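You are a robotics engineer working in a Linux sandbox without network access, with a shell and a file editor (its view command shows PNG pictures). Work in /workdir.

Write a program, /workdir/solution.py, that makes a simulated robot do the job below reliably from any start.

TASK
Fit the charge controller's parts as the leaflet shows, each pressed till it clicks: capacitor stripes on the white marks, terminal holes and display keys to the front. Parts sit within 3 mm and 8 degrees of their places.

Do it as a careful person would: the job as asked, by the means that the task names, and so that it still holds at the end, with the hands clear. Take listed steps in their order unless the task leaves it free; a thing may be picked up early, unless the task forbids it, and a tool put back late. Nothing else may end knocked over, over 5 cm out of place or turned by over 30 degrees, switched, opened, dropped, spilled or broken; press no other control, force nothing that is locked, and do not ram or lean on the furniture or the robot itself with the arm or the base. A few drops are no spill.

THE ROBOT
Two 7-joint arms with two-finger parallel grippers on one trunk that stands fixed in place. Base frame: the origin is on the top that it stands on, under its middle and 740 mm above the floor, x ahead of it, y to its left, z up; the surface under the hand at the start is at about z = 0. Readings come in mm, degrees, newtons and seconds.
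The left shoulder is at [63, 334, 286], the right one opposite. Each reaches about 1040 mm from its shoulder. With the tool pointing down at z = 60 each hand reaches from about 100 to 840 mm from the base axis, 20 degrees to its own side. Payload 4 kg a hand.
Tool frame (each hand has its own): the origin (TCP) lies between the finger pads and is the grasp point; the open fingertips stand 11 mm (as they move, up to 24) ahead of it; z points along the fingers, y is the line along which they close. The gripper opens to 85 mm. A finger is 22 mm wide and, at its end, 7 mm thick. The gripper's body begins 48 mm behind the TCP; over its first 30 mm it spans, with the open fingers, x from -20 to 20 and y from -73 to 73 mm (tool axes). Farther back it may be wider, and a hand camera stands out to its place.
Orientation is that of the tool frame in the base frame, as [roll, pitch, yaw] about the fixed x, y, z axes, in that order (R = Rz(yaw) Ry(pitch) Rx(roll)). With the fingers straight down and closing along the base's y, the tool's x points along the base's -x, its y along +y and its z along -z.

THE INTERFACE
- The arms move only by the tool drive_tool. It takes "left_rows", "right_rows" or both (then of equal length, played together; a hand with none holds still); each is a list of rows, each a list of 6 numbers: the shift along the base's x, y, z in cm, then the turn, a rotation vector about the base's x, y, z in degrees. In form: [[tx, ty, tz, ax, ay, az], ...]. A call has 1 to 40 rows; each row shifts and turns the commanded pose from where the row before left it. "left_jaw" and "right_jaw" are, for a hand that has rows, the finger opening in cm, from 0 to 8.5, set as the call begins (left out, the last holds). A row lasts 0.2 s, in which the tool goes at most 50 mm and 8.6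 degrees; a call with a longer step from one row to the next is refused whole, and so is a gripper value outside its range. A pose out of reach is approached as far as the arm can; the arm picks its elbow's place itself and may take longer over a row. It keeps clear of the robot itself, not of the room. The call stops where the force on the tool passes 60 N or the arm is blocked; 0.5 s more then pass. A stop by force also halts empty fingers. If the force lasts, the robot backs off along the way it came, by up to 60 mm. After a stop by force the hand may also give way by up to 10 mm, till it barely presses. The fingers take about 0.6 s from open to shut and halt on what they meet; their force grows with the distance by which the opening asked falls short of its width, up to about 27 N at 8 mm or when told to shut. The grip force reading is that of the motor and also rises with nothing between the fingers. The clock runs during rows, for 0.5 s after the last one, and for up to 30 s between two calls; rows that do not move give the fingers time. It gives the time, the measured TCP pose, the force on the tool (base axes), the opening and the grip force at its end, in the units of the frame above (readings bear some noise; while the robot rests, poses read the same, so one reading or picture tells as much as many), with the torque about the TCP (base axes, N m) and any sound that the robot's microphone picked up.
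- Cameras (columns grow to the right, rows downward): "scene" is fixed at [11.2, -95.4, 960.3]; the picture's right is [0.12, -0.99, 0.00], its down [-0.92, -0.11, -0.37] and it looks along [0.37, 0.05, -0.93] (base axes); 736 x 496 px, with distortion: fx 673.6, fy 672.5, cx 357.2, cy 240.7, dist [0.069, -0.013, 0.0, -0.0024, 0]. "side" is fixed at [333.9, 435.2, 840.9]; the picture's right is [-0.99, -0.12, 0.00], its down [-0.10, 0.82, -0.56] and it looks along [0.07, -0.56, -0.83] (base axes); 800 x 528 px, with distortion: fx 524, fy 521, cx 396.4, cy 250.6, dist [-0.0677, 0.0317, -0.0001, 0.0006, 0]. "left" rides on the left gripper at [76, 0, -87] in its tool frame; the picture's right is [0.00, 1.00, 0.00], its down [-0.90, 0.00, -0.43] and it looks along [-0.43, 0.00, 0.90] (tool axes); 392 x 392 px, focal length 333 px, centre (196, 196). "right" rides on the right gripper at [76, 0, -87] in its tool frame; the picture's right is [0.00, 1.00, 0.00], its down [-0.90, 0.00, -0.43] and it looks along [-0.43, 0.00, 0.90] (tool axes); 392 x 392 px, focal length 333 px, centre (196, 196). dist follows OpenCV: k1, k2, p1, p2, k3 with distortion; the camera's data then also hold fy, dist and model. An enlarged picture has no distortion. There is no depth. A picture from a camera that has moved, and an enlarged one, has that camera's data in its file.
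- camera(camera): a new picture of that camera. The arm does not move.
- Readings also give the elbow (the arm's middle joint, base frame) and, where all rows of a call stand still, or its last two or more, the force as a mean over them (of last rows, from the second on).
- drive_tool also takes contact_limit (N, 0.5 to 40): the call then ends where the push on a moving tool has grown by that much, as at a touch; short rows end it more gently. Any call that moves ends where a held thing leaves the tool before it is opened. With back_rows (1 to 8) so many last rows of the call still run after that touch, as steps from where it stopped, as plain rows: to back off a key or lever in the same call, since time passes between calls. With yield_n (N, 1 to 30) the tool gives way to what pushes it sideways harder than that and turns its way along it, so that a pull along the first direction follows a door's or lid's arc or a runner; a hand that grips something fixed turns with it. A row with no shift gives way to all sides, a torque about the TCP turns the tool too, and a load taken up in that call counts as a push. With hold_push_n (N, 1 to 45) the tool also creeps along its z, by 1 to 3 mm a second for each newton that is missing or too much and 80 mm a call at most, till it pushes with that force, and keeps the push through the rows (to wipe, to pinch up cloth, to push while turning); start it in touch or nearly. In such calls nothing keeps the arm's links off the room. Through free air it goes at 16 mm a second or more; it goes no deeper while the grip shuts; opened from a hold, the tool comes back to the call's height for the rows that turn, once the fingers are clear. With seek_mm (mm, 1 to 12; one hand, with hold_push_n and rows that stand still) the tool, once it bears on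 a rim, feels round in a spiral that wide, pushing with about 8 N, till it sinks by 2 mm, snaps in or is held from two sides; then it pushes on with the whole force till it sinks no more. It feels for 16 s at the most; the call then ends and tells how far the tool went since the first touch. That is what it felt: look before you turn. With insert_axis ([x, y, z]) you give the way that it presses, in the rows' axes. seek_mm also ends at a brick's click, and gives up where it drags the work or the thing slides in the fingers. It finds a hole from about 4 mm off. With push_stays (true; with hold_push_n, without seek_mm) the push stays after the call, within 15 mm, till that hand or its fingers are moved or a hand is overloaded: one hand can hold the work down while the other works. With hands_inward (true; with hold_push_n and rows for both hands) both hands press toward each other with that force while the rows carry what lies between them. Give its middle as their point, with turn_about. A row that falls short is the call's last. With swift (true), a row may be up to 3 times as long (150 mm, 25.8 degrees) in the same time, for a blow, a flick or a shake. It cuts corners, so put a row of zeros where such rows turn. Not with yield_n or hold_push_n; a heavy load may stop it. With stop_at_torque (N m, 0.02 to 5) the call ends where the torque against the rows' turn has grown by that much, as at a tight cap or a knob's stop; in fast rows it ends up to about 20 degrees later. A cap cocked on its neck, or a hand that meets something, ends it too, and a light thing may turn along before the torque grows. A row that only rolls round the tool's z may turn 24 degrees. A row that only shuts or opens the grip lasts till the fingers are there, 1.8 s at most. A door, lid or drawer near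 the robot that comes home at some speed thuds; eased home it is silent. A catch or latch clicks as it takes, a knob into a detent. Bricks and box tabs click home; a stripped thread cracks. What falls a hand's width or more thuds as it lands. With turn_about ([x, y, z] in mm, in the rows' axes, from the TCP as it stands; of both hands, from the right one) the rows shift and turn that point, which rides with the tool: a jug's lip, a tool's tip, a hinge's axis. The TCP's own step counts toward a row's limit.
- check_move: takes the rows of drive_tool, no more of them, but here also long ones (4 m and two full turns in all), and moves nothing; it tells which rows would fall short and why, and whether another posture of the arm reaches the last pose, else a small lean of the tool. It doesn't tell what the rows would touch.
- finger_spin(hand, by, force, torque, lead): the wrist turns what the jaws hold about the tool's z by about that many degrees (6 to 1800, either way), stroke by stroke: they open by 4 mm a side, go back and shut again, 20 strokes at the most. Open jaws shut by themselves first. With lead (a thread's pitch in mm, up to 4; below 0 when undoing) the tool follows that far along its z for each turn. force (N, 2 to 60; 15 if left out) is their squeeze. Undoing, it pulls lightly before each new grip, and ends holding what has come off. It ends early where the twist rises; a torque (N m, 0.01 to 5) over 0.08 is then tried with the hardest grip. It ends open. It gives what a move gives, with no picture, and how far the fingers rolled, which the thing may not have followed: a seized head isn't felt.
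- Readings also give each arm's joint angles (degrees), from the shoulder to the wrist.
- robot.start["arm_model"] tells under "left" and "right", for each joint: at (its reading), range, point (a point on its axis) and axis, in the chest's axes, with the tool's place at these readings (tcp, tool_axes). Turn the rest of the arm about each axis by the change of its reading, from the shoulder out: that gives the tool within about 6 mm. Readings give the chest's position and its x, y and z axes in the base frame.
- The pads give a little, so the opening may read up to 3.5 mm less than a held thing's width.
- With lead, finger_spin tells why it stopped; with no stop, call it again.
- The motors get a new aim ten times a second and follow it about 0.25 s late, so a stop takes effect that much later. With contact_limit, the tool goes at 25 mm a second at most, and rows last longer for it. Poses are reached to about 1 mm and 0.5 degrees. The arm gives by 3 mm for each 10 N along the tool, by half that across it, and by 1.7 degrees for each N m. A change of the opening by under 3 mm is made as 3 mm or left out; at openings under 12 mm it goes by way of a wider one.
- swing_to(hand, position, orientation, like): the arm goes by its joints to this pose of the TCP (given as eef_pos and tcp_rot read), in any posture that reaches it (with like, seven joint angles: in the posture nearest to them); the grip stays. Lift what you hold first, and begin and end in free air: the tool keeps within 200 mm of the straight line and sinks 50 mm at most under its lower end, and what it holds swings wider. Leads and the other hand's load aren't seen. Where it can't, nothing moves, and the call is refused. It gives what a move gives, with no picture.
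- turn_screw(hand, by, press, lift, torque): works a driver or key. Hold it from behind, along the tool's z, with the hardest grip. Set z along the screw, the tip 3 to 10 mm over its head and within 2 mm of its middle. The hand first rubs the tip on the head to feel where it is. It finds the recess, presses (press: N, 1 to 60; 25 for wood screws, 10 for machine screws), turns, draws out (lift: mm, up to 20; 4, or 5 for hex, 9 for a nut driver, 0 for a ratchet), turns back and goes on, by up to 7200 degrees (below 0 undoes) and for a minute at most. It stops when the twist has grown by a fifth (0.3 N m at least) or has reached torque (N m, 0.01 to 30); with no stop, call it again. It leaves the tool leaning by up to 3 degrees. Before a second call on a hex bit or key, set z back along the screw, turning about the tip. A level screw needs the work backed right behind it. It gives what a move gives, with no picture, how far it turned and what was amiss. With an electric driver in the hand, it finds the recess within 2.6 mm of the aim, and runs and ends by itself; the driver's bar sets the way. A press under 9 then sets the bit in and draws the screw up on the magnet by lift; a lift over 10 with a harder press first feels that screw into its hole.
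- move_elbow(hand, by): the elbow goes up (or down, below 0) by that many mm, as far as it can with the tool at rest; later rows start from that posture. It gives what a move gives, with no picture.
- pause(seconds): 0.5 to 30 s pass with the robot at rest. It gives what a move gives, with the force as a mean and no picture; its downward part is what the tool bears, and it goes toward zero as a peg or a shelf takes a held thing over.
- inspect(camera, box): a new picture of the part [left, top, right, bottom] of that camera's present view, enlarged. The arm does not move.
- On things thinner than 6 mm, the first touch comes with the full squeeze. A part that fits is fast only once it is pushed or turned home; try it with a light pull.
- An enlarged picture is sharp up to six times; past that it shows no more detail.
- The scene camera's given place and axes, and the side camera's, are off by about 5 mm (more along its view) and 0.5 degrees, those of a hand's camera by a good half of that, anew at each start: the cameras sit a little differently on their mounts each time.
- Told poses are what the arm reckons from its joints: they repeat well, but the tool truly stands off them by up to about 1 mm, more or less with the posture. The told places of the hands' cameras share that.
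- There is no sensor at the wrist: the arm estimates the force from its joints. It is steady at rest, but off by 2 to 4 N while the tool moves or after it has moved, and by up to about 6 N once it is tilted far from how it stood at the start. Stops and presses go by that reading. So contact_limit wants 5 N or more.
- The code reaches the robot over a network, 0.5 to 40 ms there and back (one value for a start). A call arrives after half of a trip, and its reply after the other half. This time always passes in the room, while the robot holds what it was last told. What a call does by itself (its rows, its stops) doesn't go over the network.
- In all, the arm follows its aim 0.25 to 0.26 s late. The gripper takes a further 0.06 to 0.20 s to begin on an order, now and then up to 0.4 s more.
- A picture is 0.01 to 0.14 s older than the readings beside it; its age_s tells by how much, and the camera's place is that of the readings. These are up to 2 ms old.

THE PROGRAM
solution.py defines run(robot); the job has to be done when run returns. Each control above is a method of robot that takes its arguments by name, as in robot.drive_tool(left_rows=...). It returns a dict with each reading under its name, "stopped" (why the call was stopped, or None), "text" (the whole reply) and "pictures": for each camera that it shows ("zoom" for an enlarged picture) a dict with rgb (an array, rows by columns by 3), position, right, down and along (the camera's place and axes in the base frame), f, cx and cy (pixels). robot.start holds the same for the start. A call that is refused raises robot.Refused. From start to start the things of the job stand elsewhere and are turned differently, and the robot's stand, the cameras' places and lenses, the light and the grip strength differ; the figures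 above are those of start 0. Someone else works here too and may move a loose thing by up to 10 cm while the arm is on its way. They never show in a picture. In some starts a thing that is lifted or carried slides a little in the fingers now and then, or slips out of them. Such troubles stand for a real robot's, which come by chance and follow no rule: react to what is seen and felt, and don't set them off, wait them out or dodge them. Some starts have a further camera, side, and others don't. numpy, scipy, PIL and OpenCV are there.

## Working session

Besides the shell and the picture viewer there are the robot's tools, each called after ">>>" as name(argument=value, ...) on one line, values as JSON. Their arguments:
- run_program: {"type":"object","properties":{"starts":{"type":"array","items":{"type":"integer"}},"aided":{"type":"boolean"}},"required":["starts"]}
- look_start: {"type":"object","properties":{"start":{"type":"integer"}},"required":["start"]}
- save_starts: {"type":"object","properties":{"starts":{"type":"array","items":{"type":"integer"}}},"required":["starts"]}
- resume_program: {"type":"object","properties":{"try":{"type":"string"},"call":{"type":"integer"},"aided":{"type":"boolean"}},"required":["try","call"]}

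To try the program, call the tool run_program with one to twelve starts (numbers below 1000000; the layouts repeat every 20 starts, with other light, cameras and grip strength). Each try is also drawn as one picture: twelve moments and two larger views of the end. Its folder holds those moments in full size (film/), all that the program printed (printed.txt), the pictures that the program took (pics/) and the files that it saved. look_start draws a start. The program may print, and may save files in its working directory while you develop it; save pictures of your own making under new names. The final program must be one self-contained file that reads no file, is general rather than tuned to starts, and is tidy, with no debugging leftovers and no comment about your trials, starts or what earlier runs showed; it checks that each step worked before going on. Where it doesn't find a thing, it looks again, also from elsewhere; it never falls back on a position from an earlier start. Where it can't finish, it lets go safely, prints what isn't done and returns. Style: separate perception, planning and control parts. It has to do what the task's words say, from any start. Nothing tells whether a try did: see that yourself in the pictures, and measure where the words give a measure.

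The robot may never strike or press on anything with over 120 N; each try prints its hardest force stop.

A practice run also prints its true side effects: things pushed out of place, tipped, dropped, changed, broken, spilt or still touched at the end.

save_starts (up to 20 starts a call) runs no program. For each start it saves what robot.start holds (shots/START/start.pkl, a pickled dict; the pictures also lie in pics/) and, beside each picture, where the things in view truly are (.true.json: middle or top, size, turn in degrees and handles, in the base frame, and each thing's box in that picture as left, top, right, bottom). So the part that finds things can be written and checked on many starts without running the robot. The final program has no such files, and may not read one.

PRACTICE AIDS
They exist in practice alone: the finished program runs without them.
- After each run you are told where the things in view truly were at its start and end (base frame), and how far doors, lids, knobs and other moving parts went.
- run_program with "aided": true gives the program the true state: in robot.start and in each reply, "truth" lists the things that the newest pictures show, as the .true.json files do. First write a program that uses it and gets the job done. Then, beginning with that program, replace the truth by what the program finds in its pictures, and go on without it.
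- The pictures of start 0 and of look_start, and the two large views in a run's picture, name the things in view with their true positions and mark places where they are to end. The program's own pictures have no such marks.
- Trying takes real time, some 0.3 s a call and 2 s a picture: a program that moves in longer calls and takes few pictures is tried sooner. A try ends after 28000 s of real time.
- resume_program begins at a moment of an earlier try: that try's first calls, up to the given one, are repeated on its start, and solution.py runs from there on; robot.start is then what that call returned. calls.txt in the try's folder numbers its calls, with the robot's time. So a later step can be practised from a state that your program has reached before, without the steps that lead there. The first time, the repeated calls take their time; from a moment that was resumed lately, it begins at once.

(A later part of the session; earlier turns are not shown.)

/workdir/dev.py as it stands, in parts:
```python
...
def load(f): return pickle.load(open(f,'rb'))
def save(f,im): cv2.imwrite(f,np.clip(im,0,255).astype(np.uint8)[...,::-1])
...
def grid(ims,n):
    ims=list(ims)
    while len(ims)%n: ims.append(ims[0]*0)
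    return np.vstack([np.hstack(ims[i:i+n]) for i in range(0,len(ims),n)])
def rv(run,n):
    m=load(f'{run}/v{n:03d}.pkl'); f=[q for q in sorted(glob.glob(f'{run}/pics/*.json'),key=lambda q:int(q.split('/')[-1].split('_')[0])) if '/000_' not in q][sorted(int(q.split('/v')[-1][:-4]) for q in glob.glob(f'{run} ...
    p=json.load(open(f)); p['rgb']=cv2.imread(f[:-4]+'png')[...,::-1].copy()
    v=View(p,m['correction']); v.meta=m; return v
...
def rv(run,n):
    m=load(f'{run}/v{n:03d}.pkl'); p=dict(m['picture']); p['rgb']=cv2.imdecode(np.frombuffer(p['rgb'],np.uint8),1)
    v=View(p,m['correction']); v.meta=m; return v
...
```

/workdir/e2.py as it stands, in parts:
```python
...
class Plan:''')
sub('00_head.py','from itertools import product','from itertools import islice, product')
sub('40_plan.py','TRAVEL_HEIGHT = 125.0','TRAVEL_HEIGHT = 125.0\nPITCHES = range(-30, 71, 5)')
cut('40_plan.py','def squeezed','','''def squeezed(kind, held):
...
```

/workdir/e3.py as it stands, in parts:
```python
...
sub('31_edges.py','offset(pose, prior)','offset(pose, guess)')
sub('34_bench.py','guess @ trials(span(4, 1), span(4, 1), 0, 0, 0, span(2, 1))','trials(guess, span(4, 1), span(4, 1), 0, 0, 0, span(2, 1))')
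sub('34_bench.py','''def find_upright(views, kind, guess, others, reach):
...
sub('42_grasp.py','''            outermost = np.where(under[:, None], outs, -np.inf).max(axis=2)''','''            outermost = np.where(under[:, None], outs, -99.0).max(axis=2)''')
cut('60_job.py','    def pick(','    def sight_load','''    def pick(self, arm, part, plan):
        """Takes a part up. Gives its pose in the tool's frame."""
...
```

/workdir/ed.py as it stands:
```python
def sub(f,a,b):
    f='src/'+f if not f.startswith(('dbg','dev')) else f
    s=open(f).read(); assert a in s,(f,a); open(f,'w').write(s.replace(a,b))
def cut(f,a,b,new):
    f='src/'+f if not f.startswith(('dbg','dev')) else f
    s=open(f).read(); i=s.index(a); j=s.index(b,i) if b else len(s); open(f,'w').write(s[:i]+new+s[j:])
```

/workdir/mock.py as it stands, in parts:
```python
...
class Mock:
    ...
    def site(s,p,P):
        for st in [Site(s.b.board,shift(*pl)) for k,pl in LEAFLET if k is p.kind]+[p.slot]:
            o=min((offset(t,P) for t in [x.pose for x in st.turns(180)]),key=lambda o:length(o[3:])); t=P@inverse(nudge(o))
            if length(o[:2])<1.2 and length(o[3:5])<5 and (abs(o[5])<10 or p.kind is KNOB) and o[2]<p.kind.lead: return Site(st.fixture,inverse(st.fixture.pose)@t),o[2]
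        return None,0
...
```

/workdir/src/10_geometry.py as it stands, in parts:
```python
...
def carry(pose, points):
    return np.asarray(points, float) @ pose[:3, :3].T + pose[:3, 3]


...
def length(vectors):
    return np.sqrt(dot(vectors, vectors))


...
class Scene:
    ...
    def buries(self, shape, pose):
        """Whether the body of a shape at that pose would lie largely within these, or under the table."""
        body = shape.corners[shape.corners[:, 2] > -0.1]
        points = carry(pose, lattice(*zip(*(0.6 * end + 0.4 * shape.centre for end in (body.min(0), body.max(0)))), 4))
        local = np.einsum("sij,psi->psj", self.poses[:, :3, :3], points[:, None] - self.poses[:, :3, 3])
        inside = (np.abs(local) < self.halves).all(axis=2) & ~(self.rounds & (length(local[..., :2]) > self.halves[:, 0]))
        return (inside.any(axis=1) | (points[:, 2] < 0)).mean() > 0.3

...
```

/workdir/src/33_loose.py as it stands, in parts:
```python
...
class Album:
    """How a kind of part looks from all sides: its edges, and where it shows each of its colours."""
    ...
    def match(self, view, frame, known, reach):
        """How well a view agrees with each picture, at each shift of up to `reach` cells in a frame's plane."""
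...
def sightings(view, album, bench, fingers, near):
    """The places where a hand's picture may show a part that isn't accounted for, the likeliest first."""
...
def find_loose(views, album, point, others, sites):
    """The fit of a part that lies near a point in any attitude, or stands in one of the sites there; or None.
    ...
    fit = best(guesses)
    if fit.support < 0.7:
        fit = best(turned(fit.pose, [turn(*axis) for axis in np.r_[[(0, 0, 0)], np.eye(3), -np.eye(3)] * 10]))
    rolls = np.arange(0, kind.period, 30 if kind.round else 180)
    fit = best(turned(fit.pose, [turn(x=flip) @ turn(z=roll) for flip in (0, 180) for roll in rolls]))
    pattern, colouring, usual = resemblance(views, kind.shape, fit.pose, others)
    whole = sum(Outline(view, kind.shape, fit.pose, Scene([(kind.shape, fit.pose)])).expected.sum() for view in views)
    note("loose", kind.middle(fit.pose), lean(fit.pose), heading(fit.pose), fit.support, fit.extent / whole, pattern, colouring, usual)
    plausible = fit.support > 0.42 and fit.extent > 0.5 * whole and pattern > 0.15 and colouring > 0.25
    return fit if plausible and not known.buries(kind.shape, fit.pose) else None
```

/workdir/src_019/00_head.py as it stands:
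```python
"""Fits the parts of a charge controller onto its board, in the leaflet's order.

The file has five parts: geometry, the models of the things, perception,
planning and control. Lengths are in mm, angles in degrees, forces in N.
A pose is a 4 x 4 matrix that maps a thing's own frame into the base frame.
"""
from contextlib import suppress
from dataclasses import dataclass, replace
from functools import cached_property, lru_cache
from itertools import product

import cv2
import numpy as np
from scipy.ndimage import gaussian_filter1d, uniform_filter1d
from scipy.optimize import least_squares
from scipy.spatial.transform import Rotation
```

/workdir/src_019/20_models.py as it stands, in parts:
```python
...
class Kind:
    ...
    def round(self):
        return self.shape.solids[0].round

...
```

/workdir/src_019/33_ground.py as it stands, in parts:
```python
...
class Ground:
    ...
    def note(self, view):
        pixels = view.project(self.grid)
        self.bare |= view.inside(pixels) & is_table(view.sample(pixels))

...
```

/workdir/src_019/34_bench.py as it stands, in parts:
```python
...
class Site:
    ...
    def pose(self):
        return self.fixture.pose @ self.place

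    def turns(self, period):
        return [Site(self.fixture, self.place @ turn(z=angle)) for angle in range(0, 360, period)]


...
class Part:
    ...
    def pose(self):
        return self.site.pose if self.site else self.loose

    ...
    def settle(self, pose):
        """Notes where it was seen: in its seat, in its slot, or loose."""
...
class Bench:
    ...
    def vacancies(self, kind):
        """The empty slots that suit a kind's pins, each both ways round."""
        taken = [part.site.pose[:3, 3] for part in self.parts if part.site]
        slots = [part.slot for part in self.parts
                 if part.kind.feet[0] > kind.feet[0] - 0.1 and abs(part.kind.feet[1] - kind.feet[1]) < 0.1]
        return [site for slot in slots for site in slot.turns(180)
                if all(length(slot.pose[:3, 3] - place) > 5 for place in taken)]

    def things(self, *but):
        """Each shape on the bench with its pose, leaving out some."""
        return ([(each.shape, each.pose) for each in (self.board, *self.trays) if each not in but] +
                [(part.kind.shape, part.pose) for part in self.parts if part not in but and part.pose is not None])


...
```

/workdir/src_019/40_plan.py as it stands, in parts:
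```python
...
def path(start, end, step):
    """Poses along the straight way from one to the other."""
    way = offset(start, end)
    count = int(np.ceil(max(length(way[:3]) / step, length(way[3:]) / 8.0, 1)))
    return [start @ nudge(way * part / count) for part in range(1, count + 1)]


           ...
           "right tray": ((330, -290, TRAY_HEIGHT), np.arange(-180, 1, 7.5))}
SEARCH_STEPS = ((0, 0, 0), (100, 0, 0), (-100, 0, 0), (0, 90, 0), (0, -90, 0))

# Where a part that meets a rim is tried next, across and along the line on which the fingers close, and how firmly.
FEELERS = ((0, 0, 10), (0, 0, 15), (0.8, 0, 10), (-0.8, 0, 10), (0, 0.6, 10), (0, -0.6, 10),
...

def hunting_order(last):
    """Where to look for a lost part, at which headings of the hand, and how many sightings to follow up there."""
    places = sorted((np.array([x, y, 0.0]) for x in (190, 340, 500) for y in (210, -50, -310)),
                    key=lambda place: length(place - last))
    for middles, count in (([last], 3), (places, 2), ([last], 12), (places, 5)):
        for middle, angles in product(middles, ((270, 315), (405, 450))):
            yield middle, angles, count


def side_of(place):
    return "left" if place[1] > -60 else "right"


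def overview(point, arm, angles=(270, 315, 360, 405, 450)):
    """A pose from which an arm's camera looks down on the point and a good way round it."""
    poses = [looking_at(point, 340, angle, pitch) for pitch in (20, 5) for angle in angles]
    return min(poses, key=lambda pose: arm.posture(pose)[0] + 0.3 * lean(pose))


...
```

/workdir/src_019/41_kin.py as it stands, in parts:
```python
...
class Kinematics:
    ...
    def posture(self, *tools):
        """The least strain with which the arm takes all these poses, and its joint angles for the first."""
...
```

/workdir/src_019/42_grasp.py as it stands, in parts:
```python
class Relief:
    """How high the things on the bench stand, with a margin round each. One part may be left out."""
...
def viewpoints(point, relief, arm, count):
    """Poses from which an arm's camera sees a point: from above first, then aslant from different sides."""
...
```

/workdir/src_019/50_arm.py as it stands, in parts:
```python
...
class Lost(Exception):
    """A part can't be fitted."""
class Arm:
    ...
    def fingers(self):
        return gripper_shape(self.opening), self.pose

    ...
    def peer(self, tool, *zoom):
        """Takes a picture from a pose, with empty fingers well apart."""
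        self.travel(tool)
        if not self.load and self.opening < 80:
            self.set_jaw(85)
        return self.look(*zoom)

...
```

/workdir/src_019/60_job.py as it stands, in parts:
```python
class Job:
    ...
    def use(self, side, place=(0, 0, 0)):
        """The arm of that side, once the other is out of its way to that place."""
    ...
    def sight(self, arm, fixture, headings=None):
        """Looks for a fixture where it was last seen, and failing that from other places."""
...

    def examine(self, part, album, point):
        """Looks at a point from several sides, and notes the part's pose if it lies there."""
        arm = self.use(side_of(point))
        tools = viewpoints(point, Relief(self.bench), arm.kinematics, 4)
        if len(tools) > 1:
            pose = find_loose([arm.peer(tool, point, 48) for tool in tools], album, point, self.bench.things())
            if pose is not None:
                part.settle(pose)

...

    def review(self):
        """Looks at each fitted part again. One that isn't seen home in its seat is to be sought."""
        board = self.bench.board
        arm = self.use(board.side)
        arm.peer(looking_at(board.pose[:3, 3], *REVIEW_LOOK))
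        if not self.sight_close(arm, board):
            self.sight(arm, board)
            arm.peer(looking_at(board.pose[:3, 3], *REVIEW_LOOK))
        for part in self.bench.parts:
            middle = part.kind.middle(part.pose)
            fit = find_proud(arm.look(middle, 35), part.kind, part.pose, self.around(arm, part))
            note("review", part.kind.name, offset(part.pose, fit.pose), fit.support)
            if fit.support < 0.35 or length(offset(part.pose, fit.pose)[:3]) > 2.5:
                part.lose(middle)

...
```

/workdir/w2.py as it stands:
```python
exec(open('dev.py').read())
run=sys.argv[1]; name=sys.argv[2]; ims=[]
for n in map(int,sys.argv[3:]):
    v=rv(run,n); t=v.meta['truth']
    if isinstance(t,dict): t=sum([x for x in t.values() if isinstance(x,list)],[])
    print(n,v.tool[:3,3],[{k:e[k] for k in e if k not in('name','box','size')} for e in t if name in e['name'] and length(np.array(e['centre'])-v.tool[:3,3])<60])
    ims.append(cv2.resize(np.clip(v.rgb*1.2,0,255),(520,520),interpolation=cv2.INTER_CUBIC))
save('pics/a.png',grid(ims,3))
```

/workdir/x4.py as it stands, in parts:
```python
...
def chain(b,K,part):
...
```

```bash
cd /workdir && export OMP_NUM_THREADS=1 OPENBLAS_NUM_THREADS=1 && python - <<'E'
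from ed import *
sub('33_loose.py','''    plausible = fit.support > 0.42 and fit.extent > 0.5 * whole and pattern > 0.15 and colouring > 0.25
    return fit if plausible and not known.buries(kind.shape, fit.pose) else None
''','''    alike = fit.extent > 0.5 * whole and pattern > 0.15 and colouring > max(0.2, usual + 0.6 - fit.support * 1.1)
    sunk = carry(fit.pose, kind.shape.corners)[:, 2].min() < -3.5 or known.buries(kind.shape, fit.pose)
    return fit if alike and not sunk else None
''')
cut('40_plan.py','def hunting_order','def side_of','''def hunting_order(last, near, far):
    """Where to look for a lost part, at which headings of the hand, and how many sightings to follow up there."""
    places = sorted((np.array([x, y, 0.0]) for x in (190, 340, 500) for y in (210, -50, -310)),
                    key=lambda place: length(place - last))
    for middles, count in (([last], near), (places, far)):
        for middle, angles in product(middles, ((270, 315), (405, 450))):
            yield middle, angles, count


''')
sub('40_plan.py','''SEARCH_STEPS = (''','''SEARCH_STEPS = (''')
sub('40_plan.py','''# Where a part that meets a rim''','''# The rounds of the search for a lost part: how well a fit must be borne out, and how many sightings are followed up
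# near its last known place and in each picture of the rest of the bench.
HUNTS = ((0.55, 3, 2), (0.42, 12, 5))

# Where a part that meets a rim''')
sub('34_bench.py','''    def things(self, *but):''','''    def sites_for(self, part):
        """The sites in which a part may stand, each in all the ways that it fits."""
        return part.seat.turns(part.kind.period) + self.vacancies(part.kind)

    def things(self, *but):''')
cut('60_job.py','    def examine(self','    def review(self','''    def examine(self, part, album, point, support):
        """Looks at a point from several sides. Tells whether the part lies there, and if so notes its pose."""
        arm, bench = self.use(side_of(point)), self.bench
        views = [arm.peer(tool, point, 48) for tool in viewpoints(point, Relief(bench), arm.kinematics, 4)]
        fit = find_loose(views, album, point, bench.things(), bench.sites_for(part)) if len(views) > 1 else None
        if fit and fit.support > support:
            part.settle(fit.pose)
        return part.pose is not None

    def scan(self, album, last, near, far):
        """The places where a part may lie, from pictures round its last known place and then of all the bench."""
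        tried = []
        for middle, angles, count in hunting_order(last, near, far):
            arm = self.use(side_of(middle))
            tool = overview(middle, arm.kinematics, angles)
            if arm.kinematics.posture(tool)[1] is None:
                continue
            view = arm.peer(tool)
            self.bench.ground.note(view)
            for point in sightings(view, album, self.bench, arm.fingers(), last)[:count]:
                note("sighting", point)
                if all(length((point - other)[:2]) > 10 for other in tried):
                    tried.append(point)
                    yield point

    def hunt(self, part):
        """Seeks a part, beginning with the site at which it was lost. The board and the trays may have moved too."""
        bench, album = self.bench, Album(part.kind)
        sites = [site for site in bench.sites_for(part) if length((site.pose[:3, 3] - part.last)[:2]) < 10]
        for fixture in sorted((bench.board, *bench.trays), key=lambda each: each.side == side_of(part.last)):
            self.sight(self.use(fixture.side), fixture)
        for support, near, far in HUNTS:
            points = chain((part.kind.middle(site.pose) for site in sites[:1]), self.scan(album, part.last, near, far))
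            if any(self.examine(part, album, point, support) for point in points):
                return
        raise Lost("it is nowhere to be seen")

''')
sub('00_head.py','from itertools import product','from itertools import chain, product')
E
grep -n "chain" src/*.py | head; for r in 58 60; do grep -n -B7 -A3 "not between" runs/019_start$r/log.txt | cut -c1-150; done
```

```text
src/00_head.py:10:from itertools import chain, product
src/60_job.py:118:            points = chain((part.kind.middle(site.pose) for site in sites[:1]), self.scan(album, part.last, near, far))
393-   #264 474.0 r [431.0, -301.1, 126.3] [-179.9, 0.1, -66.3] F[-0.2, 0.3, 0.7] op 29.9/0.0 E-318.2 {'right_jaw': 3.0002884499954208}  
394-   #265 inspect right aim-cam [-0.35 -0.19 -0.26  0.07 -0.08 -0.11] bias [-0.64 -0.81 -1.52]
395-above [-0.45  0.03 -0.56  0.   -0.    0.06] 0.98
396-   #266 476.9 r [430.4, -301.1, 83.2] [-179.9, 0.1, -66.3] F[-0.7, 0.9, -0.7] op 29.9/0.1 E-314.9 {'contact_limit': 15}  
397-   #267 479.2 r [430.0, -301.5, 48.3] [-179.9, 0.1, -66.3] F[-0.6, 0.6, 0.6] op 29.9/0.1 E-316.0 {'contact_limit': 8}  
398-   #268 inspect right aim-cam [-0.28 -0.03 -0.18  0.06 -0.07 -0.12] bias [-0.65 -0.91 -1.58]
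399-at [-0.39 -0.   -0.93  0.   -0.   -0.  ] 0.02
400:TROUBLE it is not between the fingers
401-   #269 480.6 r [429.8, -301.3, 126.5] [-179.9, 0.1, -66.3] F[-0.1, 1.6, -1.6] op 29.9/0.1 E-320.2   
402-   #270 482.4 r [300.6, -349.1, 221.5] [-180.0, 0.1, -90.1] F[-0.4, 0.7, 0.3] op 29.9/0.1 E-335.1 SWING to [ 300.6 -349.   221.6] like [ -3.  -3. 
403-   #271 486.5 l [314.0, 133.3, 241.1] [-172.3, -6.0, -67.8] F[1.3, 0.9, 0.0] op 18.0/0.1 E333.1 SWING to [313.7 133.  241.1] like [ 43.   1.   0. 
358-   #226 379.0 r [363.4, -331.5, 126.6] [-179.8, -0.2, -89.8] F[1.0, -0.8, -0.6] op 28.8/0.2 E-334.9 {'right_jaw': 2.860372791786552}  
359-   #227 inspect right aim-cam [-0.5  -0.18  0.31 -0.06 -0.01  0.07] bias [ 1.31  0.48 -1.69]
360-above [ 0.77 -0.5  -0.1  -0.   -0.   -0.01] 0.84
361-   #228 382.0 r [362.5, -332.3, 75.9] [-179.9, -0.2, -89.8] F[0.4, -0.6, 0.5] op 28.8/0.1 E-334.0 {'contact_limit': 15}  
362-   #229 384.3 r [362.2, -332.5, 40.8] [-179.8, -0.2, -89.8] F[1.6, -0.1, -0.3] op 28.8/0.1 E-334.1 {'contact_limit': 8}  
363-   #230 inspect right aim-cam [-0.09 -0.36  0.03 -0.04 -0.02  0.07] bias [ 1.26  0.36 -1.61]
364-at [-0.34  0.   -0.93  0.   -0.   -0.01] 0.02
365:TROUBLE it is not between the fingers
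366-   #231 385.7 r [362.8, -332.3, 126.6] [-179.8, -0.2, -89.7] F[1.1, -0.3, -0.7] op 28.8/0.0 E-336.8   
367-   #232 387.4 r [298.3, -350.4, 221.3] [-179.7, -0.2, -89.8] F[0.4, -0.5, 0.9] op 28.8/0.1 E-334.1 SWING to [ 298.8 -350.3  221.6] like [ -3.  -3.
368-   #233 391.4 l [314.1, 130.6, 241.3] [-172.1, -6.0, -67.7] F[0.6, -0.6, -0.1] op 17.9/0.0 E333.1 SWING to [314.4 130.6 241.6] like [ 43.   1.   0
```

```bash
cd /workdir && export OMP_NUM_THREADS=1 OPENBLAS_NUM_THREADS=1 && cat > y6.py <<'E'
from dev import *
ims=[]
for a in sys.argv[1:]:
    r,n=a.split(':'); v=rv('runs/'+r,int(n)); print(a,v.rgb.mean(axis=(0,1)),v.meta['picture'].get('age_s'),v.rgb.shape)
    ims.append(cv2.resize(np.clip(v.rgb*1.2,0,255),(400,400),interpolation=cv2.INTER_CUBIC))
save('pics/a.png',grid(ims,4))
E
python y6.py 019_start58:265 019_start58:268 019_start60:227 019_start60:230
```

```text
019_start58:265 [ 97.71 109.21 110.71] 0.038 (392, 392, 3)
019_start58:268 [ 98.02 104.5  106.35] 0.038 (392, 392, 3)
019_start60:227 [126.91 137.85 133.44] 0.044 (392, 392, 3)
019_start60:230 [91.52 94.6  90.7 ] 0.032 (392, 392, 3)
```

View /workdir/pics/a.png

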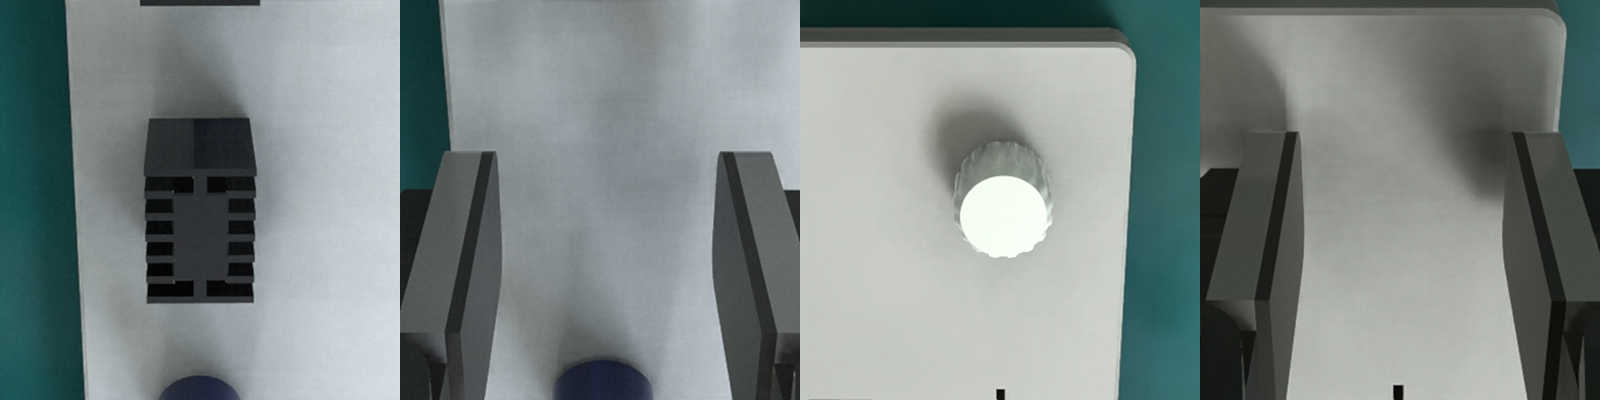

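```bash
cd /workdir && for r in 58 60; do grep -v "^   #" runs/019_start$r/log.txt | grep -A14 "not between" | cut -c1-150; echo; done; grep -v "^   #" runs/019_start59/log.txt | grep -A45 "===== yellow" | cut -c1-150
```

```text
TROUBLE it is not between the fingers
fixture board [ 2.81  1.59  0.61 -0.02  0.05  0.04] 0.70
fixture left tray [-0.39 -0.31  0.01  0.   -0.   -0.01] 0.95
fixture right tray [-0.45 -0.06 -0.01  0.   -0.01 -0.04] 0.93
sightings [ 344.53 -327.82   23.01] [ 526.65 -164.16    5.6 ] [ 502.33 -170.39   13.92]
loose [ 344.12 -326.96   23.7 ] 0.11 125.38 0.82 740.90 0.41 0.71
plan board right 0.00 0.11 18.00 30.02 [378.22 -88.86  30.05]
above [-0.08 -0.06 -0.17  0.    0.   -0.06] 0.98
at [-0.24  0.04  0.77 -0.    0.   -0.03] 0.98
close board [-2.64 -1.31 -0.81  0.   -0.01 -0.09] 0.86
CUR
held 0.96 0.96 0.97 [ 0.57  0.11 -0.55 -0.06 -0.21 -0.02]
hand [ 0.01  0.02  0.06 -0.01  0.   -0.02] 0.96
touch [-0.3  -0.07  1.49 -0.01  0.02 -0.07]
push 15 1.19 False

TROUBLE it is not between the fingers
fixture board [-0.15  0.11  0.25 -0.02 -0.01 -0.04] 0.81
fixture left tray [-0.16 -0.24 -0.   -0.   -0.   -0.03] 0.84
fixture right tray [ 0.24 -0.03  0.04  0.01 -0.    0.03] 0.76
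sightings [ 416.87 -309.52   22.69] [ 418.68 -310.88   21.37] [ 312.1  -539.73   11.92]
loose [ 416.67 -309.58   17.42] 1.28 91.15 0.75 374.46 0.58 0.92
plan board right 0.00 0.48 16.60 28.91 [ 295.4  -140.61   40.4 ]
above [ 0.39 -0.16 -0.05 -0.    0.   -0.01] 0.86
at [ 0.02  0.22  0.13 -0.    0.   -0.02] 0.91
close board [ 1.11  0.88 -1.2  -0.    0.   -0.05] 0.97
CUR
held 0.85 0.85 0.93 [-0.68  0.04  0.3  -0.15  1.73  0.  ]
hand [ 0.    0.03 -0.06 -0.02  0.01 -0.  ] 0.85
touch [-0.78  0.04  7.88 -0.21 -0.01  0.23]
rim 2.38

===== yellow fuse
plan board left 0.00 0.04 5.00 17.00 [293.79 -93.82  39.21]
above [ 1.23 -0.69  0.02  0.   -0.   -0.07] 1.00
at [-0.08  0.04 -0.21  0.   -0.    0.04] 0.94
close board [ 1.17  0.6   0.35 -0.    0.   -0.16] 0.96
CUR
held 0.62 0.62 0.89 [  1.48   0.03   1.06  -0.02 -11.39   0.01]
hand [  1.48   0.03   1.06  -0.02 -11.39   0.01] 0.89
touch [-0.22 -0.13  6.41  0.02  0.11 -0.05]
rim 6.32
rim 6.33
close board [-0.12  0.04 -0.04  0.    0.   -0.01] 0.95
CUR
held 0.64 0.63 0.83 [ 1.2  -0.01  1.08 -0.01 -1.31 -0.  ]
hand [ 0.   -0.    0.07  0.    0.   -0.  ] 0.64
touch [ 0.95 -0.1   6.28 -0.08 -0.29 -0.02]
rim 6.11
rim 6.11
close board [ 0.04 -0.35 -0.06  0.    0.01  0.  ] 0.96
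CUR
held 0.86 0.87 0.84 [ 0.95 -0.01  0.78 -0.01 -1.22 -0.  ]
hand [ 0.   -0.    0.01 -0.    0.   -0.  ] 0.86
touch [ 0.01 -0.01  6.51 -0.08 -0.2   0.08]
rim 6.43
rim 6.43
close board [-0.17  0.37  0.03  0.    0.   -0.01] 0.96
CUR
held 0.86 0.86 0.83 [ 0.71 -0.01  0.58 -0.01 -1.07 -0.  ]
hand [ 0.    0.    0.01 -0.    0.    0.  ] 0.86
touch [1.44 0.42 6.16 0.02 0.1  0.06]
rim 6.08
rim 5.99
close board [ 0.14 -0.1   0.21 -0.    0.   -0.02] 0.96
CUR
held 0.85 0.85 0.58 [ 2.34  0.05  1.87 -0.02 -4.06  0.01]
hand [ 0. -0.  0. -0.  0. -0.] 0.85
touch [ 0.07 -0.03  6.13  0.12 -0.4   0.16]
rim 6.06
rim 5.97
close board [-0.02 -0.09 -0.07 -0.    0.   -0.01] 0.96
CUR
held 0.85 0.85 0.57 [ 2.34  0.04  1.88 -0.04 -4.15  0.  ]
hand [ 0.   -0.    0.01 -0.    0.   -0.  ] 0.85
touch [-0.08 -0.06  6.16 -0.28 -0.01 -0.15]
rim 6.09
rim 6.09
```

```bash
cd /workdir && export OMP_NUM_THREADS=1 OPENBLAS_NUM_THREADS=1; awk '/===== yellow/{f=1} /===== buzzer/{f=0} f' runs/019_start59/log.txt | grep -v "CUR\|close board\|SWING" | sed -e 's/aim-cam.*//' -e 's/E[-0-9.]* //' | cut -c1-130 | grep -v "^   #[0-9]* [0-9.]* l" | tail -n +40 | head -90
```

```text
touch [ 0.07 -0.03  6.13  0.12 -0.4   0.16]
rim 6.06
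rim 5.97
   #100 camera left 
   #101 inspect left 
held 0.85 0.85 0.57 [ 2.34  0.04  1.88 -0.04 -4.15  0.  ]
hand [ 0.   -0.    0.01 -0.    0.   -0.  ] 0.85
touch [-0.08 -0.06  6.16 -0.28 -0.01 -0.15]
rim 6.09
rim 6.09
   #107 camera left 
   #108 inspect left 
held 0.86 0.86 0.83 [ 0.94 -0.01  0.78 -0.01 -1.3  -0.  ]
hand [ 0.   -0.    0.01 -0.    0.   -0.  ] 0.86
touch [ 0.31  0.1   6.21  0.02 -0.31 -0.12]
rim 6.14
rim 6.04
rim 4.33
push 15 4.31 False
push 19 4.22 False
push 23 2.52 False
push 26 2.31 False
   #124 206.8 r [295.5, -95.3, 153.1] [180.0, 0.1, 44.8] F[1.1, 0.0, -0.7] op 0.0/21.7 {'right_jaw': 0.0}  
   #125 inspect right 
seated [-0.03 -0.19  0.08  0.01 -0.   -0.01] 0.32
TROUBLit does not stand in its seat
   #130 camera left 
fixture board [-0.66  0.19  0.49  0.03 -0.04 -0.01] 0.92
   #132 camera left 
fixture left tray [ 0.3   0.02  0.01 -0.    0.   -0.04] 0.80
   #135 234.5 r [378.9, -314.4, 244.5] [180.0, -20.0, -0.1] F[1.3, 1.2, 0.0] op 85.2/0.1 {'right_jaw': 8.5}  
   #136 camera right 
fixture right tray [-0.05 -0.33  0.03 -0.    0.    0.03] 0.87
   #138 camera right 
sightings [291.18 -97.49  49.88] [353.46 -53.8   40.92] [353.78 -27.75  37.32]
   #141 inspect right 
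   #144 inspect right 
   #146 inspect right 
   #148 inspect right 
loose [293.93 -96.06  48.71] 21.73 90.01 0.80 417.18 0.52 0.59
plan board left 15.00 6.73 5.00 17.02 [294.52 -94.28  39.98]
   #153 inspect left 
above [-0.68 -0.57  0.37 -0.38  0.   -0.95] 1.00
   #156 inspect left 
at [-0.19  0.02  0.37  0.27 -0.    0.68] 0.98
   #162 camera left 
   #163 inspect left 
held 0.73 0.86 0.51 [-0.84  0.14  0.46 -0.19 11.91 -0.04]
hand [ 0.    0.    0.56 -0.   -0.   -0.  ] 0.86
touch [-0.77  0.2   5.99 -0.    0.07 -0.01]
rim 3.59
push 15 0.49 True
```

```bash
cd /workdir && export OMP_NUM_THREADS=1 OPENBLAS_NUM_THREADS=1; awk '/===== yellow/{f=1} /===== buzzer/{f=0} f' runs/019_start59/log.txt | grep "inspect\|heard" | cut -c1-30 | tr '\n' ' '; echo; awk '/===== yellow/{f=1} /===== buzzer/{f=0} f' runs/019_start59/log.txt | tail -9 | cut -c1-260; grep "^review yellow\|^review red" runs/019_start59/log.txt; python w2.py runs/019_start59 "yellow fuse" 62 66 73 80 163 | cut -c1-200; ls runs/019_start59 | grep -v "^v"
```

```text
   #56 inspect left aim-cam [-    #59 inspect left aim-cam [     #66 inspect left aim-cam [     #73 inspect left aim-cam [-    #80 inspect left aim-cam [     #87 inspect left aim-cam [     #94 inspect left aim-cam [-    #101 inspect left aim-cam [    #108 inspect left aim-cam [    #125 inspect right aim-cam     #141 inspect right aim-cam     #144 inspect right aim-cam     #146 inspect right aim-cam     #148 inspect right aim-cam     #153 inspect left aim-cam [    #156 inspect left aim-cam [    #163 inspect left aim-cam [    #167 300.4 l [295.1, -96.0, 
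   #164 296.2 l [295.1, -95.4, 73.4] [180.0, -6.7, -90.2] F[0.2, 1.3, -1.8] op 5.3/24.6 E120.0   
   #165 297.8 l [294.8, -96.2, 70.7] [180.0, -6.7, -90.2] F[0.0, 1.4, 0.0] op 5.3/24.3 E117.9 {'contact_limit': 6} stopped in row 5 (left hand): the force on the tool changed by as much as was asked; the commanded pose now li 
touch [-0.77  0.2   5.99 -0.    0.07 -0.01]
   #166 299.1 l [295.1, -96.3, 68.3] [180.0, -6.8, -90.2] F[-1.2, 1.4, 8.6] op 5.3/25.0 E118.1 {'hold_push_n': 10}  
rim 3.59
   #167 300.4 l [295.1, -96.0, 65.2] [180.0, -6.7, -90.2] F[-1.9, 2.1, 11.9] op 5.3/24.6 E115.0 {'hold_push_n': 15}  {'heard': 'snap'}
push 15 0.49 True
   #168 302.1 l [295.0, -96.0, 65.1] [179.9, -6.6, -90.2] F[0.0, 0.3, -1.3] op 9.9/0.0 E115.0 {'left_jaw': 1.03}  
   #169 303.3 l [295.4, -95.2, 83.6] [-180.0, -6.6, -90.2] F[0.1, 1.2, -1.9] op 9.9/0.1 E126.1   
review red fuse [-0.16  0.27  0.03  0.    0.    0.01] 0.92
review yellow fuse [-0.37 -0.09 -0.23 -0.01 -0.03  0.  ] 0.89
calls.txt
film
film.png
log.txt
pics
printed.txt
solution.pyTraceback (most recent call last):
  File "/workdir/w2.py", line 4, in <module>
    v=rv(run,n); t=v.meta['truth']
  File "<string>", line 42, in rv
  File "<string>", line 4, in load
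FileNotFoundError: [Errno 2] No such file or directory: 'runs/019_start59/v062.pkl'
```

```bash
cd /workdir && export OMP_NUM_THREADS=1 OPENBLAS_NUM_THREADS=1; python w2.py runs/019_start59 "yellow fuse" 59 66 73 80 108 163 | cut -c1-200; python - <<'E'
from dev import *
ns=sorted(int(q.split('/v')[-1][:-4]) for q in glob.glob('runs/019_start59/v*.pkl'))
for n in (171,172,173,174,175,176,177,178,179,180,*ns[-18:]):
    if n in ns:
        t=load(f'runs/019_start59/v{n:03d}.pkl')['truth']
        x=[(e['name'][:3],e['centre'],e['yaw'],e['tilt'],e['foot_top_z']) for e in t if 'fuse' in e['name']]
        if x: print(n,x)
E
```

```text
59 [323.73 171.8   38.45] [{'centre': [325.0, 174.0, 15.0], 'yaw': -70.0, 'tilt': 0, 'foot_top_z': [6.0, 25.0]}]
66 [293.31 -94.61  82.42] [{'centre': [294.0, -92.0, 59.0], 'yaw': -90.0, 'tilt': 0, 'foot_top_z': [49.0, 68.0]}]
73 [294.37 -98.4   73.01] [{'centre': [295.0, -91.0, 50.0], 'yaw': -90.0, 'tilt': 11, 'foot_top_z': [39.0, 61.0]}]
80 [294.42 -97.9   72.77] [{'centre': [295.0, -91.0, 50.0], 'yaw': -90.0, 'tilt': 11, 'foot_top_z': [39.0, 61.0]}]
108 [294.75 -98.49  71.93] [{'centre': [295.0, -91.0, 49.0], 'yaw': -90.0, 'tilt': 12, 'foot_top_z': [38.0, 60.0]}]
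163 [294.11 -96.15  81.41] [{'centre': [295.0, -92.0, 60.0], 'yaw': -90.0, 'tilt': 1, 'foot_top_z': [51.0, 70.0]}]
175 [('red', [295.0, -65.0, 43.0], -90.0, 0, [33.0, 52.0]), ('yel', [295.0, -94.0, 44.0], -90.0, 1, [34.0, 53.0])]
178 [('red', [295.0, -65.0, 43.0], -90.0, 0, [33.0, 52.0]), ('yel', [295.0, -94.0, 44.0], -90.0, 1, [34.0, 53.0])]
602 [('red', [295.0, -65.0, 43.0], -90.0, 0, [33.0, 52.0]), ('yel', [295.0, -94.0, 44.0], -90.0, 1, [34.0, 53.0])]
603 [('red', [295.0, -65.0, 43.0], -90.0, 0, [33.0, 52.0]), ('yel', [295.0, -94.0, 44.0], -90.0, 1, [34.0, 53.0])]
604 [('red', [295.0, -65.0, 43.0], -90.0, 0, [33.0, 52.0]), ('yel', [295.0, -94.0, 44.0], -90.0, 1, [34.0, 53.0])]
605 [('red', [295.0, -65.0, 43.0], -90.0, 0, [33.0, 52.0]), ('yel', [295.0, -94.0, 44.0], -90.0, 1, [34.0, 53.0])]
606 [('red', [295.0, -65.0, 43.0], -90.0, 0, [33.0, 52.0]), ('yel', [295.0, -94.0, 44.0], -90.0, 1, [34.0, 53.0])]
607 [('red', [295.0, -65.0, 43.0], -90.0, 0, [33.0, 52.0]), ('yel', [295.0, -94.0, 44.0], -90.0, 1, [34.0, 53.0])]
608 [('red', [295.0, -65.0, 43.0], -90.0, 0, [33.0, 52.0]), ('yel', [295.0, -94.0, 44.0], -90.0, 1, [34.0, 53.0])]
609 [('red', [295.0, -65.0, 43.0], -90.0, 0, [33.0, 52.0]), ('yel', [295.0, -94.0, 44.0], -90.0, 1, [34.0, 53.0])]
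610 [('red', [295.0, -65.0, 43.0], -90.0, 0, [33.0, 52.0]), ('yel', [295.0, -94.0, 44.0], -90.0, 1, [34.0, 53.0])]
611 [('red', [295.0, -65.0, 43.0], -90.0, 0, [33.0, 52.0]), ('yel', [295.0, -94.0, 44.0], -90.0, 1, [34.0, 53.0])]
612 [('red', [295.0, -65.0, 43.0], -90.0, 0, [33.0, 52.0]), ('yel', [295.0, -94.0, 44.0], -90.0, 1, [34.0, 53.0])]
613 [('red', [295.0, -65.0, 43.0], -90.0, 0, [33.0, 52.0]), ('yel', [295.0, -94.0, 44.0], -90.0, 1, [34.0, 53.0])]
614 [('red', [295.0, -65.0, 43.0], -90.0, 0, [33.0, 52.0]), ('yel', [295.0, -94.0, 44.0], -90.0, 1, [34.0, 53.0])]
615 [('red', [295.0, -65.0, 43.0], -90.0, 0, [33.0, 52.0]), ('yel', [295.0, -94.0, 44.0], -90.0, 1, [34.0, 53.0])]
616 [('red', [295.0, -65.0, 43.0], -90.0, 0, [33.0, 52.0]), ('yel', [295.0, -94.0, 44.0], -90.0, 1, [34.0, 53.0])]
617 [('red', [295.0, -65.0, 43.0], -90.0, 0, [33.0, 52.0]), ('yel', [295.0, -94.0, 44.0], -90.0, 1, [34.0, 53.0])]
618 [('red', [295.0, -65.0, 43.0], -90.0, 0, [33.0, 52.0]), ('yel', [295.0, -94.0, 44.0], -90.0, 1, [34.0, 53.0])]
619 [('red', [295.0, -65.0, 43.0], -90.0, 0, [33.0, 52.0]), ('yel', [295.0, -94.0, 44.0], -90.0, 1, [34.0, 53.0])]
```

View /workdir/pics/a.png

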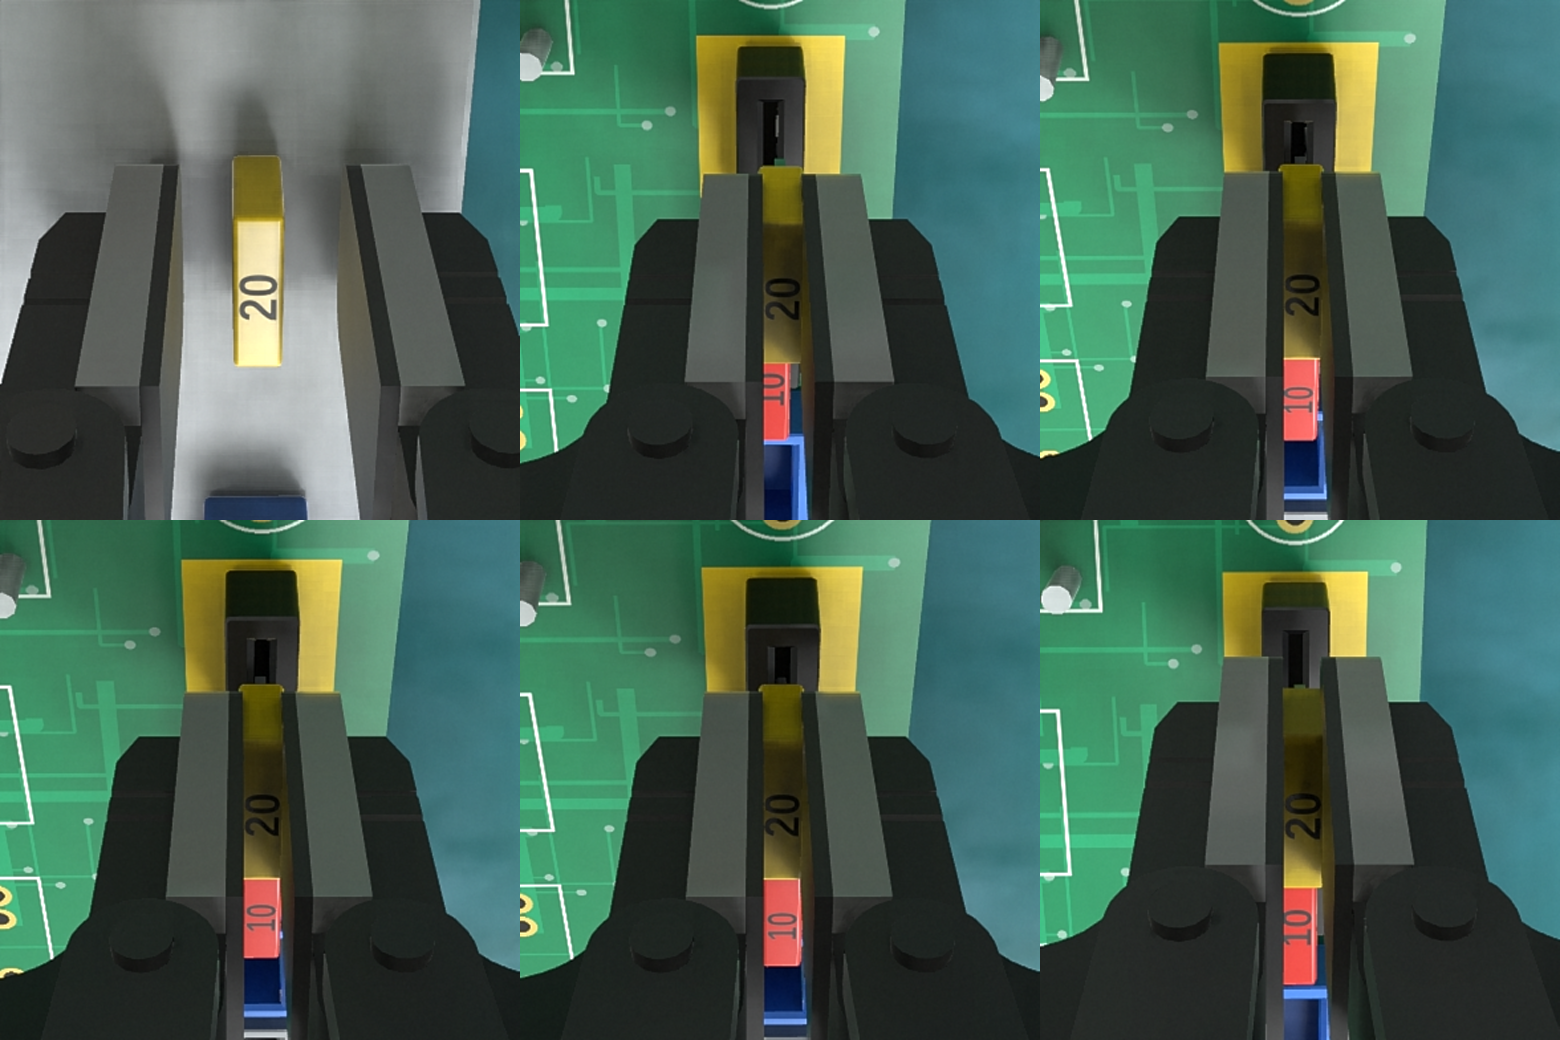

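```bash
cd /workdir && export OMP_NUM_THREADS=1 OPENBLAS_NUM_THREADS=1; cat > y7.py <<'E'
from dev import *
import re,os
tot=0
for run in sorted(glob.glob('runs/01[3-9]_*')+glob.glob('runs/02*')):
    if not os.path.exists(run+'/log.txt') or '016' in run: continue
    name=None; n=None; k=0
    for l in open(run+'/log.txt'):
        if l.startswith('====='): name=l[6:].strip()
        if l.startswith('plan'): k=0
        m=re.match(r'\s+#(\d+) inspect',l)
        if m: n=int(m.group(1))
        if l.startswith('hand '):
            k+=1; v=[float(x) for x in re.findall(r'-?\d+\.\d*',l)]
            try: m=load(f'{run}/v{n:03d}.pkl')
            except Exception: continue
            t=m['truth']
            if not t: continue
            pos=np.array(m['picture']['position']); c=[e for e in t if e['name']==name and e['centre'][2]>46]
            if not c: continue
            e=max(c,key=lambda e:e['centre'][2]); tot+=1
            if e['tilt']>=3 or np.hypot(v[3],v[4])>3: print(run[5:],n,name[:8],'try',k,'true tilt',e['tilt'],'est',np.round(v[:6],1),v[-1])
print(tot)
E
python y7.py
```

```text
013_start17 70 yellow f try 3 true tilt 0 est [-1.   0.2  0.1 -0.3  9.2  0.1] 0.91
013_start17 236 menu kno try 14 true tilt 0 est [ 0.3  0.7 -3.8 -4.1  4.  -0.1] 0.57
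013_start3 83 yellow f try 5 true tilt 0 est [-0.4 -0.3  2.4  0.1 17.2 -0.4] 0.89
013_start3 274 relay try 16 true tilt 1 est [-0.9 -0.1  0.9  0.1  5.1  0.1] 0.96
013_start4 83 yellow f try 5 true tilt 1 est [ 0.2  0.3  3.6 -0.2 19.4  0. ] 0.71
013_start4 90 yellow f try 6 true tilt 0 est [-0.3  0.2  2.7 -0.5 18.  -0.1] 0.65
013_start4 282 relay try 16 true tilt 0 est [ 0.2 -0.1 -1.8  0.1  5.4 -0.1] 0.81
013_start5 69 yellow f try 3 true tilt 0 est [-1.4 -0.1  0.7 -0.  16.6 -0.1] 0.57
013_start5 75 yellow f try 4 true tilt 0 est [-1.3 -0.4  1.2  0.7 18.5 -0.1] 0.9
015_start29 179 grey ter try 4 true tilt 3 est [-0.   0.   1.2 -0.  -0.  -0. ] 0.74
015_start32 132 display  try 4 true tilt 5 est [-0.   0.   2.2 -0.   0.  -0. ] 0.2
017_start52 212 relay try 1 true tilt 0 est [-0.5  0.1  0.4 -0.2  4.9  0. ] 0.83
017_start53 69 yellow f try 2 true tilt 3 est [ 0.  -0.  -0.1  0.  -0.  -0. ] 0.87
017_start56 213 relay try 1 true tilt 0 est [-0.6  0.1  0.1  0.   4.3  0. ] 0.94
017_start56 235 relay try 1 true tilt 0 est [-0.1  0.1  0.7  0.   4.4 -0. ] 0.96
017_start57 92 buzzer try 1 true tilt 3 est [-1.   0.2 -1.6 -0.4 -3.2  0. ] 0.89
017_start57 219 relay try 1 true tilt 0 est [-0.7  0.2  0.3 -0.2  4.9  0. ] 0.85
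019_start59 66 yellow f try 1 true tilt 0 est [  1.5   0.    1.1  -0.  -11.4   0. ] 0.89
019_start59 73 yellow f try 2 true tilt 11 est [ 0.  -0.   0.1  0.   0.  -0. ] 0.64
019_start59 80 yellow f try 3 true tilt 11 est [ 0. -0.  0. -0.  0. -0.] 0.86
019_start59 87 yellow f try 4 true tilt 11 est [ 0.  0.  0. -0.  0.  0.] 0.86
019_start59 94 yellow f try 5 true tilt 11 est [ 0. -0.  0. -0.  0. -0.] 0.85
019_start59 101 yellow f try 6 true tilt 12 est [ 0. -0.  0. -0.  0. -0.] 0.85
019_start59 108 yellow f try 7 true tilt 12 est [ 0. -0.  0. -0.  0. -0.] 0.86
019_start63 241 menu kno try 8 true tilt 9 est [-0.7 -0.1  1.   0.2  7.1 -0. ] 0.92
532
```

```bash
cd /workdir && export OMP_NUM_THREADS=1 OPENBLAS_NUM_THREADS=1; awk '/===== menu/{f=1} /===== relay/{f=0} f' runs/019_start63/log.txt | grep -v "CUR\|SWING" | sed -e 's/aim-cam.*//' -e 's/E[-0-9.]* //' | cut -c1-130 | grep -v "^   #[0-9]* [0-9.]* [lr]\|camera" | awk '{printf "%s%s", $0, (/^rim|^push/?"; ":"\n")}' | sed -e 's/^   //' | tr '\n' ' ' | sed -e 's/close board/\nclose/g'; cat w4.py | head -30
```

```text
===== menu knob plan board right 0.00 0.08 16.60 28.60 [ 295.93 -142.38   39.92] #187 inspect right  above [-0.03 -0.19 -0.05 -0.   -0.   -0.01] 0.87 #190 inspect right  at [-0.59  0.05 -1.6   0.   -0.   -0.03] 0.96 
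close [ 0.46 -1.36 -0.3  -0.    0.    0.16] 0.98 #197 inspect right  held 0.90 0.90 0.93 [ 0.71  0.14  0.92 -0.16 -1.08  0.  ] hand [-0.01  0.05  0.3  -0.03 -0.01 -0.  ] 0.90 touch [ 0.19 -0.57  7.35 -0.2  -0.13  0.1 ] rim 7.14; 
close [-0.09  0.08 -0.17 -0.   -0.    0.03] 0.97 #203 inspect right  held 0.88 0.88 0.92 [ 0.88  0.11  0.85 -0.05 -0.95  0.01] hand [ 0.    0.03  0.01 -0.02  0.   -0.  ] 0.88 touch [ 0.19 -0.26  7.25 -0.22 -0.13  0.07] rim 7.25; rim 7.15; 
close [ 0.08  0.15  0.27 -0.   -0.    0.01] 0.98 #210 inspect right  held 0.89 0.89 0.94 [ 1.12  0.09  1.16 -0.02 -0.92  0.  ] hand [ 0.    0.02 -0.02 -0.01  0.   -0.  ] 0.89 touch [-0.43 -0.56  6.68  0.06 -0.12 -0.24] rim 6.67; 
close [-0.01 -0.02 -0.27 -0.    0.    0.02] 0.98 #216 inspect right  held 0.91 0.91 0.94 [ 0.67  0.05  0.73 -0.02 -0.39  0.  ] hand [ 0.    0.01 -0.   -0.01  0.01 -0.  ] 0.91 touch [0.39 0.03 7.13 0.15 0.38 0.24] rim 6.84; 
close [-0.01 -0.11 -0.09 -0.    0.    0.  ] 0.98 #222 inspect right  held 0.93 0.93 0.95 [ 0.59  0.03  0.73 -0.    0.02 -0.  ] hand [ 0.    0.   -0.03 -0.    0.01 -0.  ] 0.93 touch [ 0.12 -0.39  7.09  0.04 -0.11 -0.26] rim 6.98; 
close [ 0.23  0.07  0.35 -0.   -0.   -0.02] 0.98 #228 inspect right  held 0.92 0.92 0.93 [ 0.59  0.04  0.77  0.02  0.03 -0.  ] hand [ 0.    0.    0.01 -0.    0.01 -0.  ] 0.92 touch [ 0.42  0.27  6.76  0.04 -0.1   0.25] rim 6.36; 
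close [-0.01  0.   -0.22 -0.    0.   -0.01] 0.99 #234 inspect right  held 0.93 0.93 0.95 [ 0.61  0.04  0.8   0.02  0.   -0.  ] hand [ 0.    0.    0.01 -0.    0.01 -0.  ] 0.93 touch [ 0.64 -0.79  7.21  0.03  0.01 -0.23] rim 7.21; rim 6.21; 
close [-0.17 -0.11 -0.01 -0.   -0.   -0.  ] 0.98 #241 inspect right  held 0.70 0.70 0.92 [-0.68 -0.07  1.03  0.22  7.08 -0.02] hand [-0.68 -0.07  1.03  0.22  7.08 -0.02] 0.92 touch [-0.74 -0.46  0.66 -0.19 -0.61 -0.08] push 15 0.25 False; push 19 -0.54 True; exec(open('dev.py').read())
import re
def things(v):
    t=v.meta['truth']
    return sum([x for x in t.values() if isinstance(x,list)],[]) if isinstance(t,dict) else t or []
def helds(run):
    L=open(run+'/log.txt').read().split('\n'); name=None; first=True
    for i,l in enumerate(L):
        if l.startswith('====='): name=l[6:]
        if l.startswith('plan'): first=True
        if l=='CUR' and 'inspect' in L[i+1]:
            yield name,int(L[i+1].split()[0][1:]),first,L[i+2],L[i+3]; first=False
if __name__=='__main__':
  for run in sys.argv[1:]:
    for name,n,first,a,b in helds(run):
        o=np.array(re.findall(r'-?\d+\.\d*',b),float)
        v=rv(run,n); t=min((e for e in things(v) if e['name']==name),key=lambda e:length(np.array(e['centre'])-v.tool[:3,3]),default=None)
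        P=v.tool@v.meta['held']
        if np.abs(o[:6]).max()>.7 or (t and first and (t['tilt']>1 or abs(wrapped(t['yaw']-heading(P),180))>2.5)): print(run[-7:],n,name[:8],a[5:20],o,'| lean',round(lean(P),1),'head',round(heading(P)),'| truth',t and (t['tilt'],t['yaw']))
```

```bash
cd /workdir && cat > y8.py <<'E'
import glob,re,sys,collections
C=collections.defaultdict(list)
for run in sorted(sum([glob.glob('runs/'+p+'_*') for p in sys.argv[1:]],[])):
    name=None;k=0;T=[]
    for l in list(open(run+'/log.txt'))+['plan']:
        if l.startswith(('plan','=====')):
            if T: C[name].append((len(T),run[-2:],T))
            T=[]
        if l.startswith('====='): name=l[6:].strip().replace('green ','').replace('grey ','').replace('blue ','')
        if l.startswith('touch'): T.append([float(x) for x in re.findall(r'-?\d+\.\d*',l)][:3])
for k,v in C.items(): print(f'{k:16}',len(v),' '.join(f'{n}({r})' for n,r,_ in v if n>1))
E
python y8.py 017 018 019
```

```text
Traceback (most recent call last):
  File "/workdir/y8.py", line 5, in <module>
    for l in list(open(run+'/log.txt'))+['plan']:
                  ~~~~^^^^^^^^^^^^^^^^
FileNotFoundError: [Errno 2] No such file or directory: 'runs/018_start52/log.txt'
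```

```bash
cd /workdir && python y8.py 017 019
```

```text
red fuse         16 3(54)
yellow fuse      16 2(53) 2(57) 7(59) 2(60) 2(61) 2(62) 3(67)
buzzer           15 7(60)
display module   14 
terminal block   42 2(53)
menu knob        14 2(56) 2(62) 8(63)
relay            28 2(53)
ring choke       14 8(57)
heat sink        28 
capacitor        44 2(53) 11(57) 7(57) 2(58) 2(58)
```

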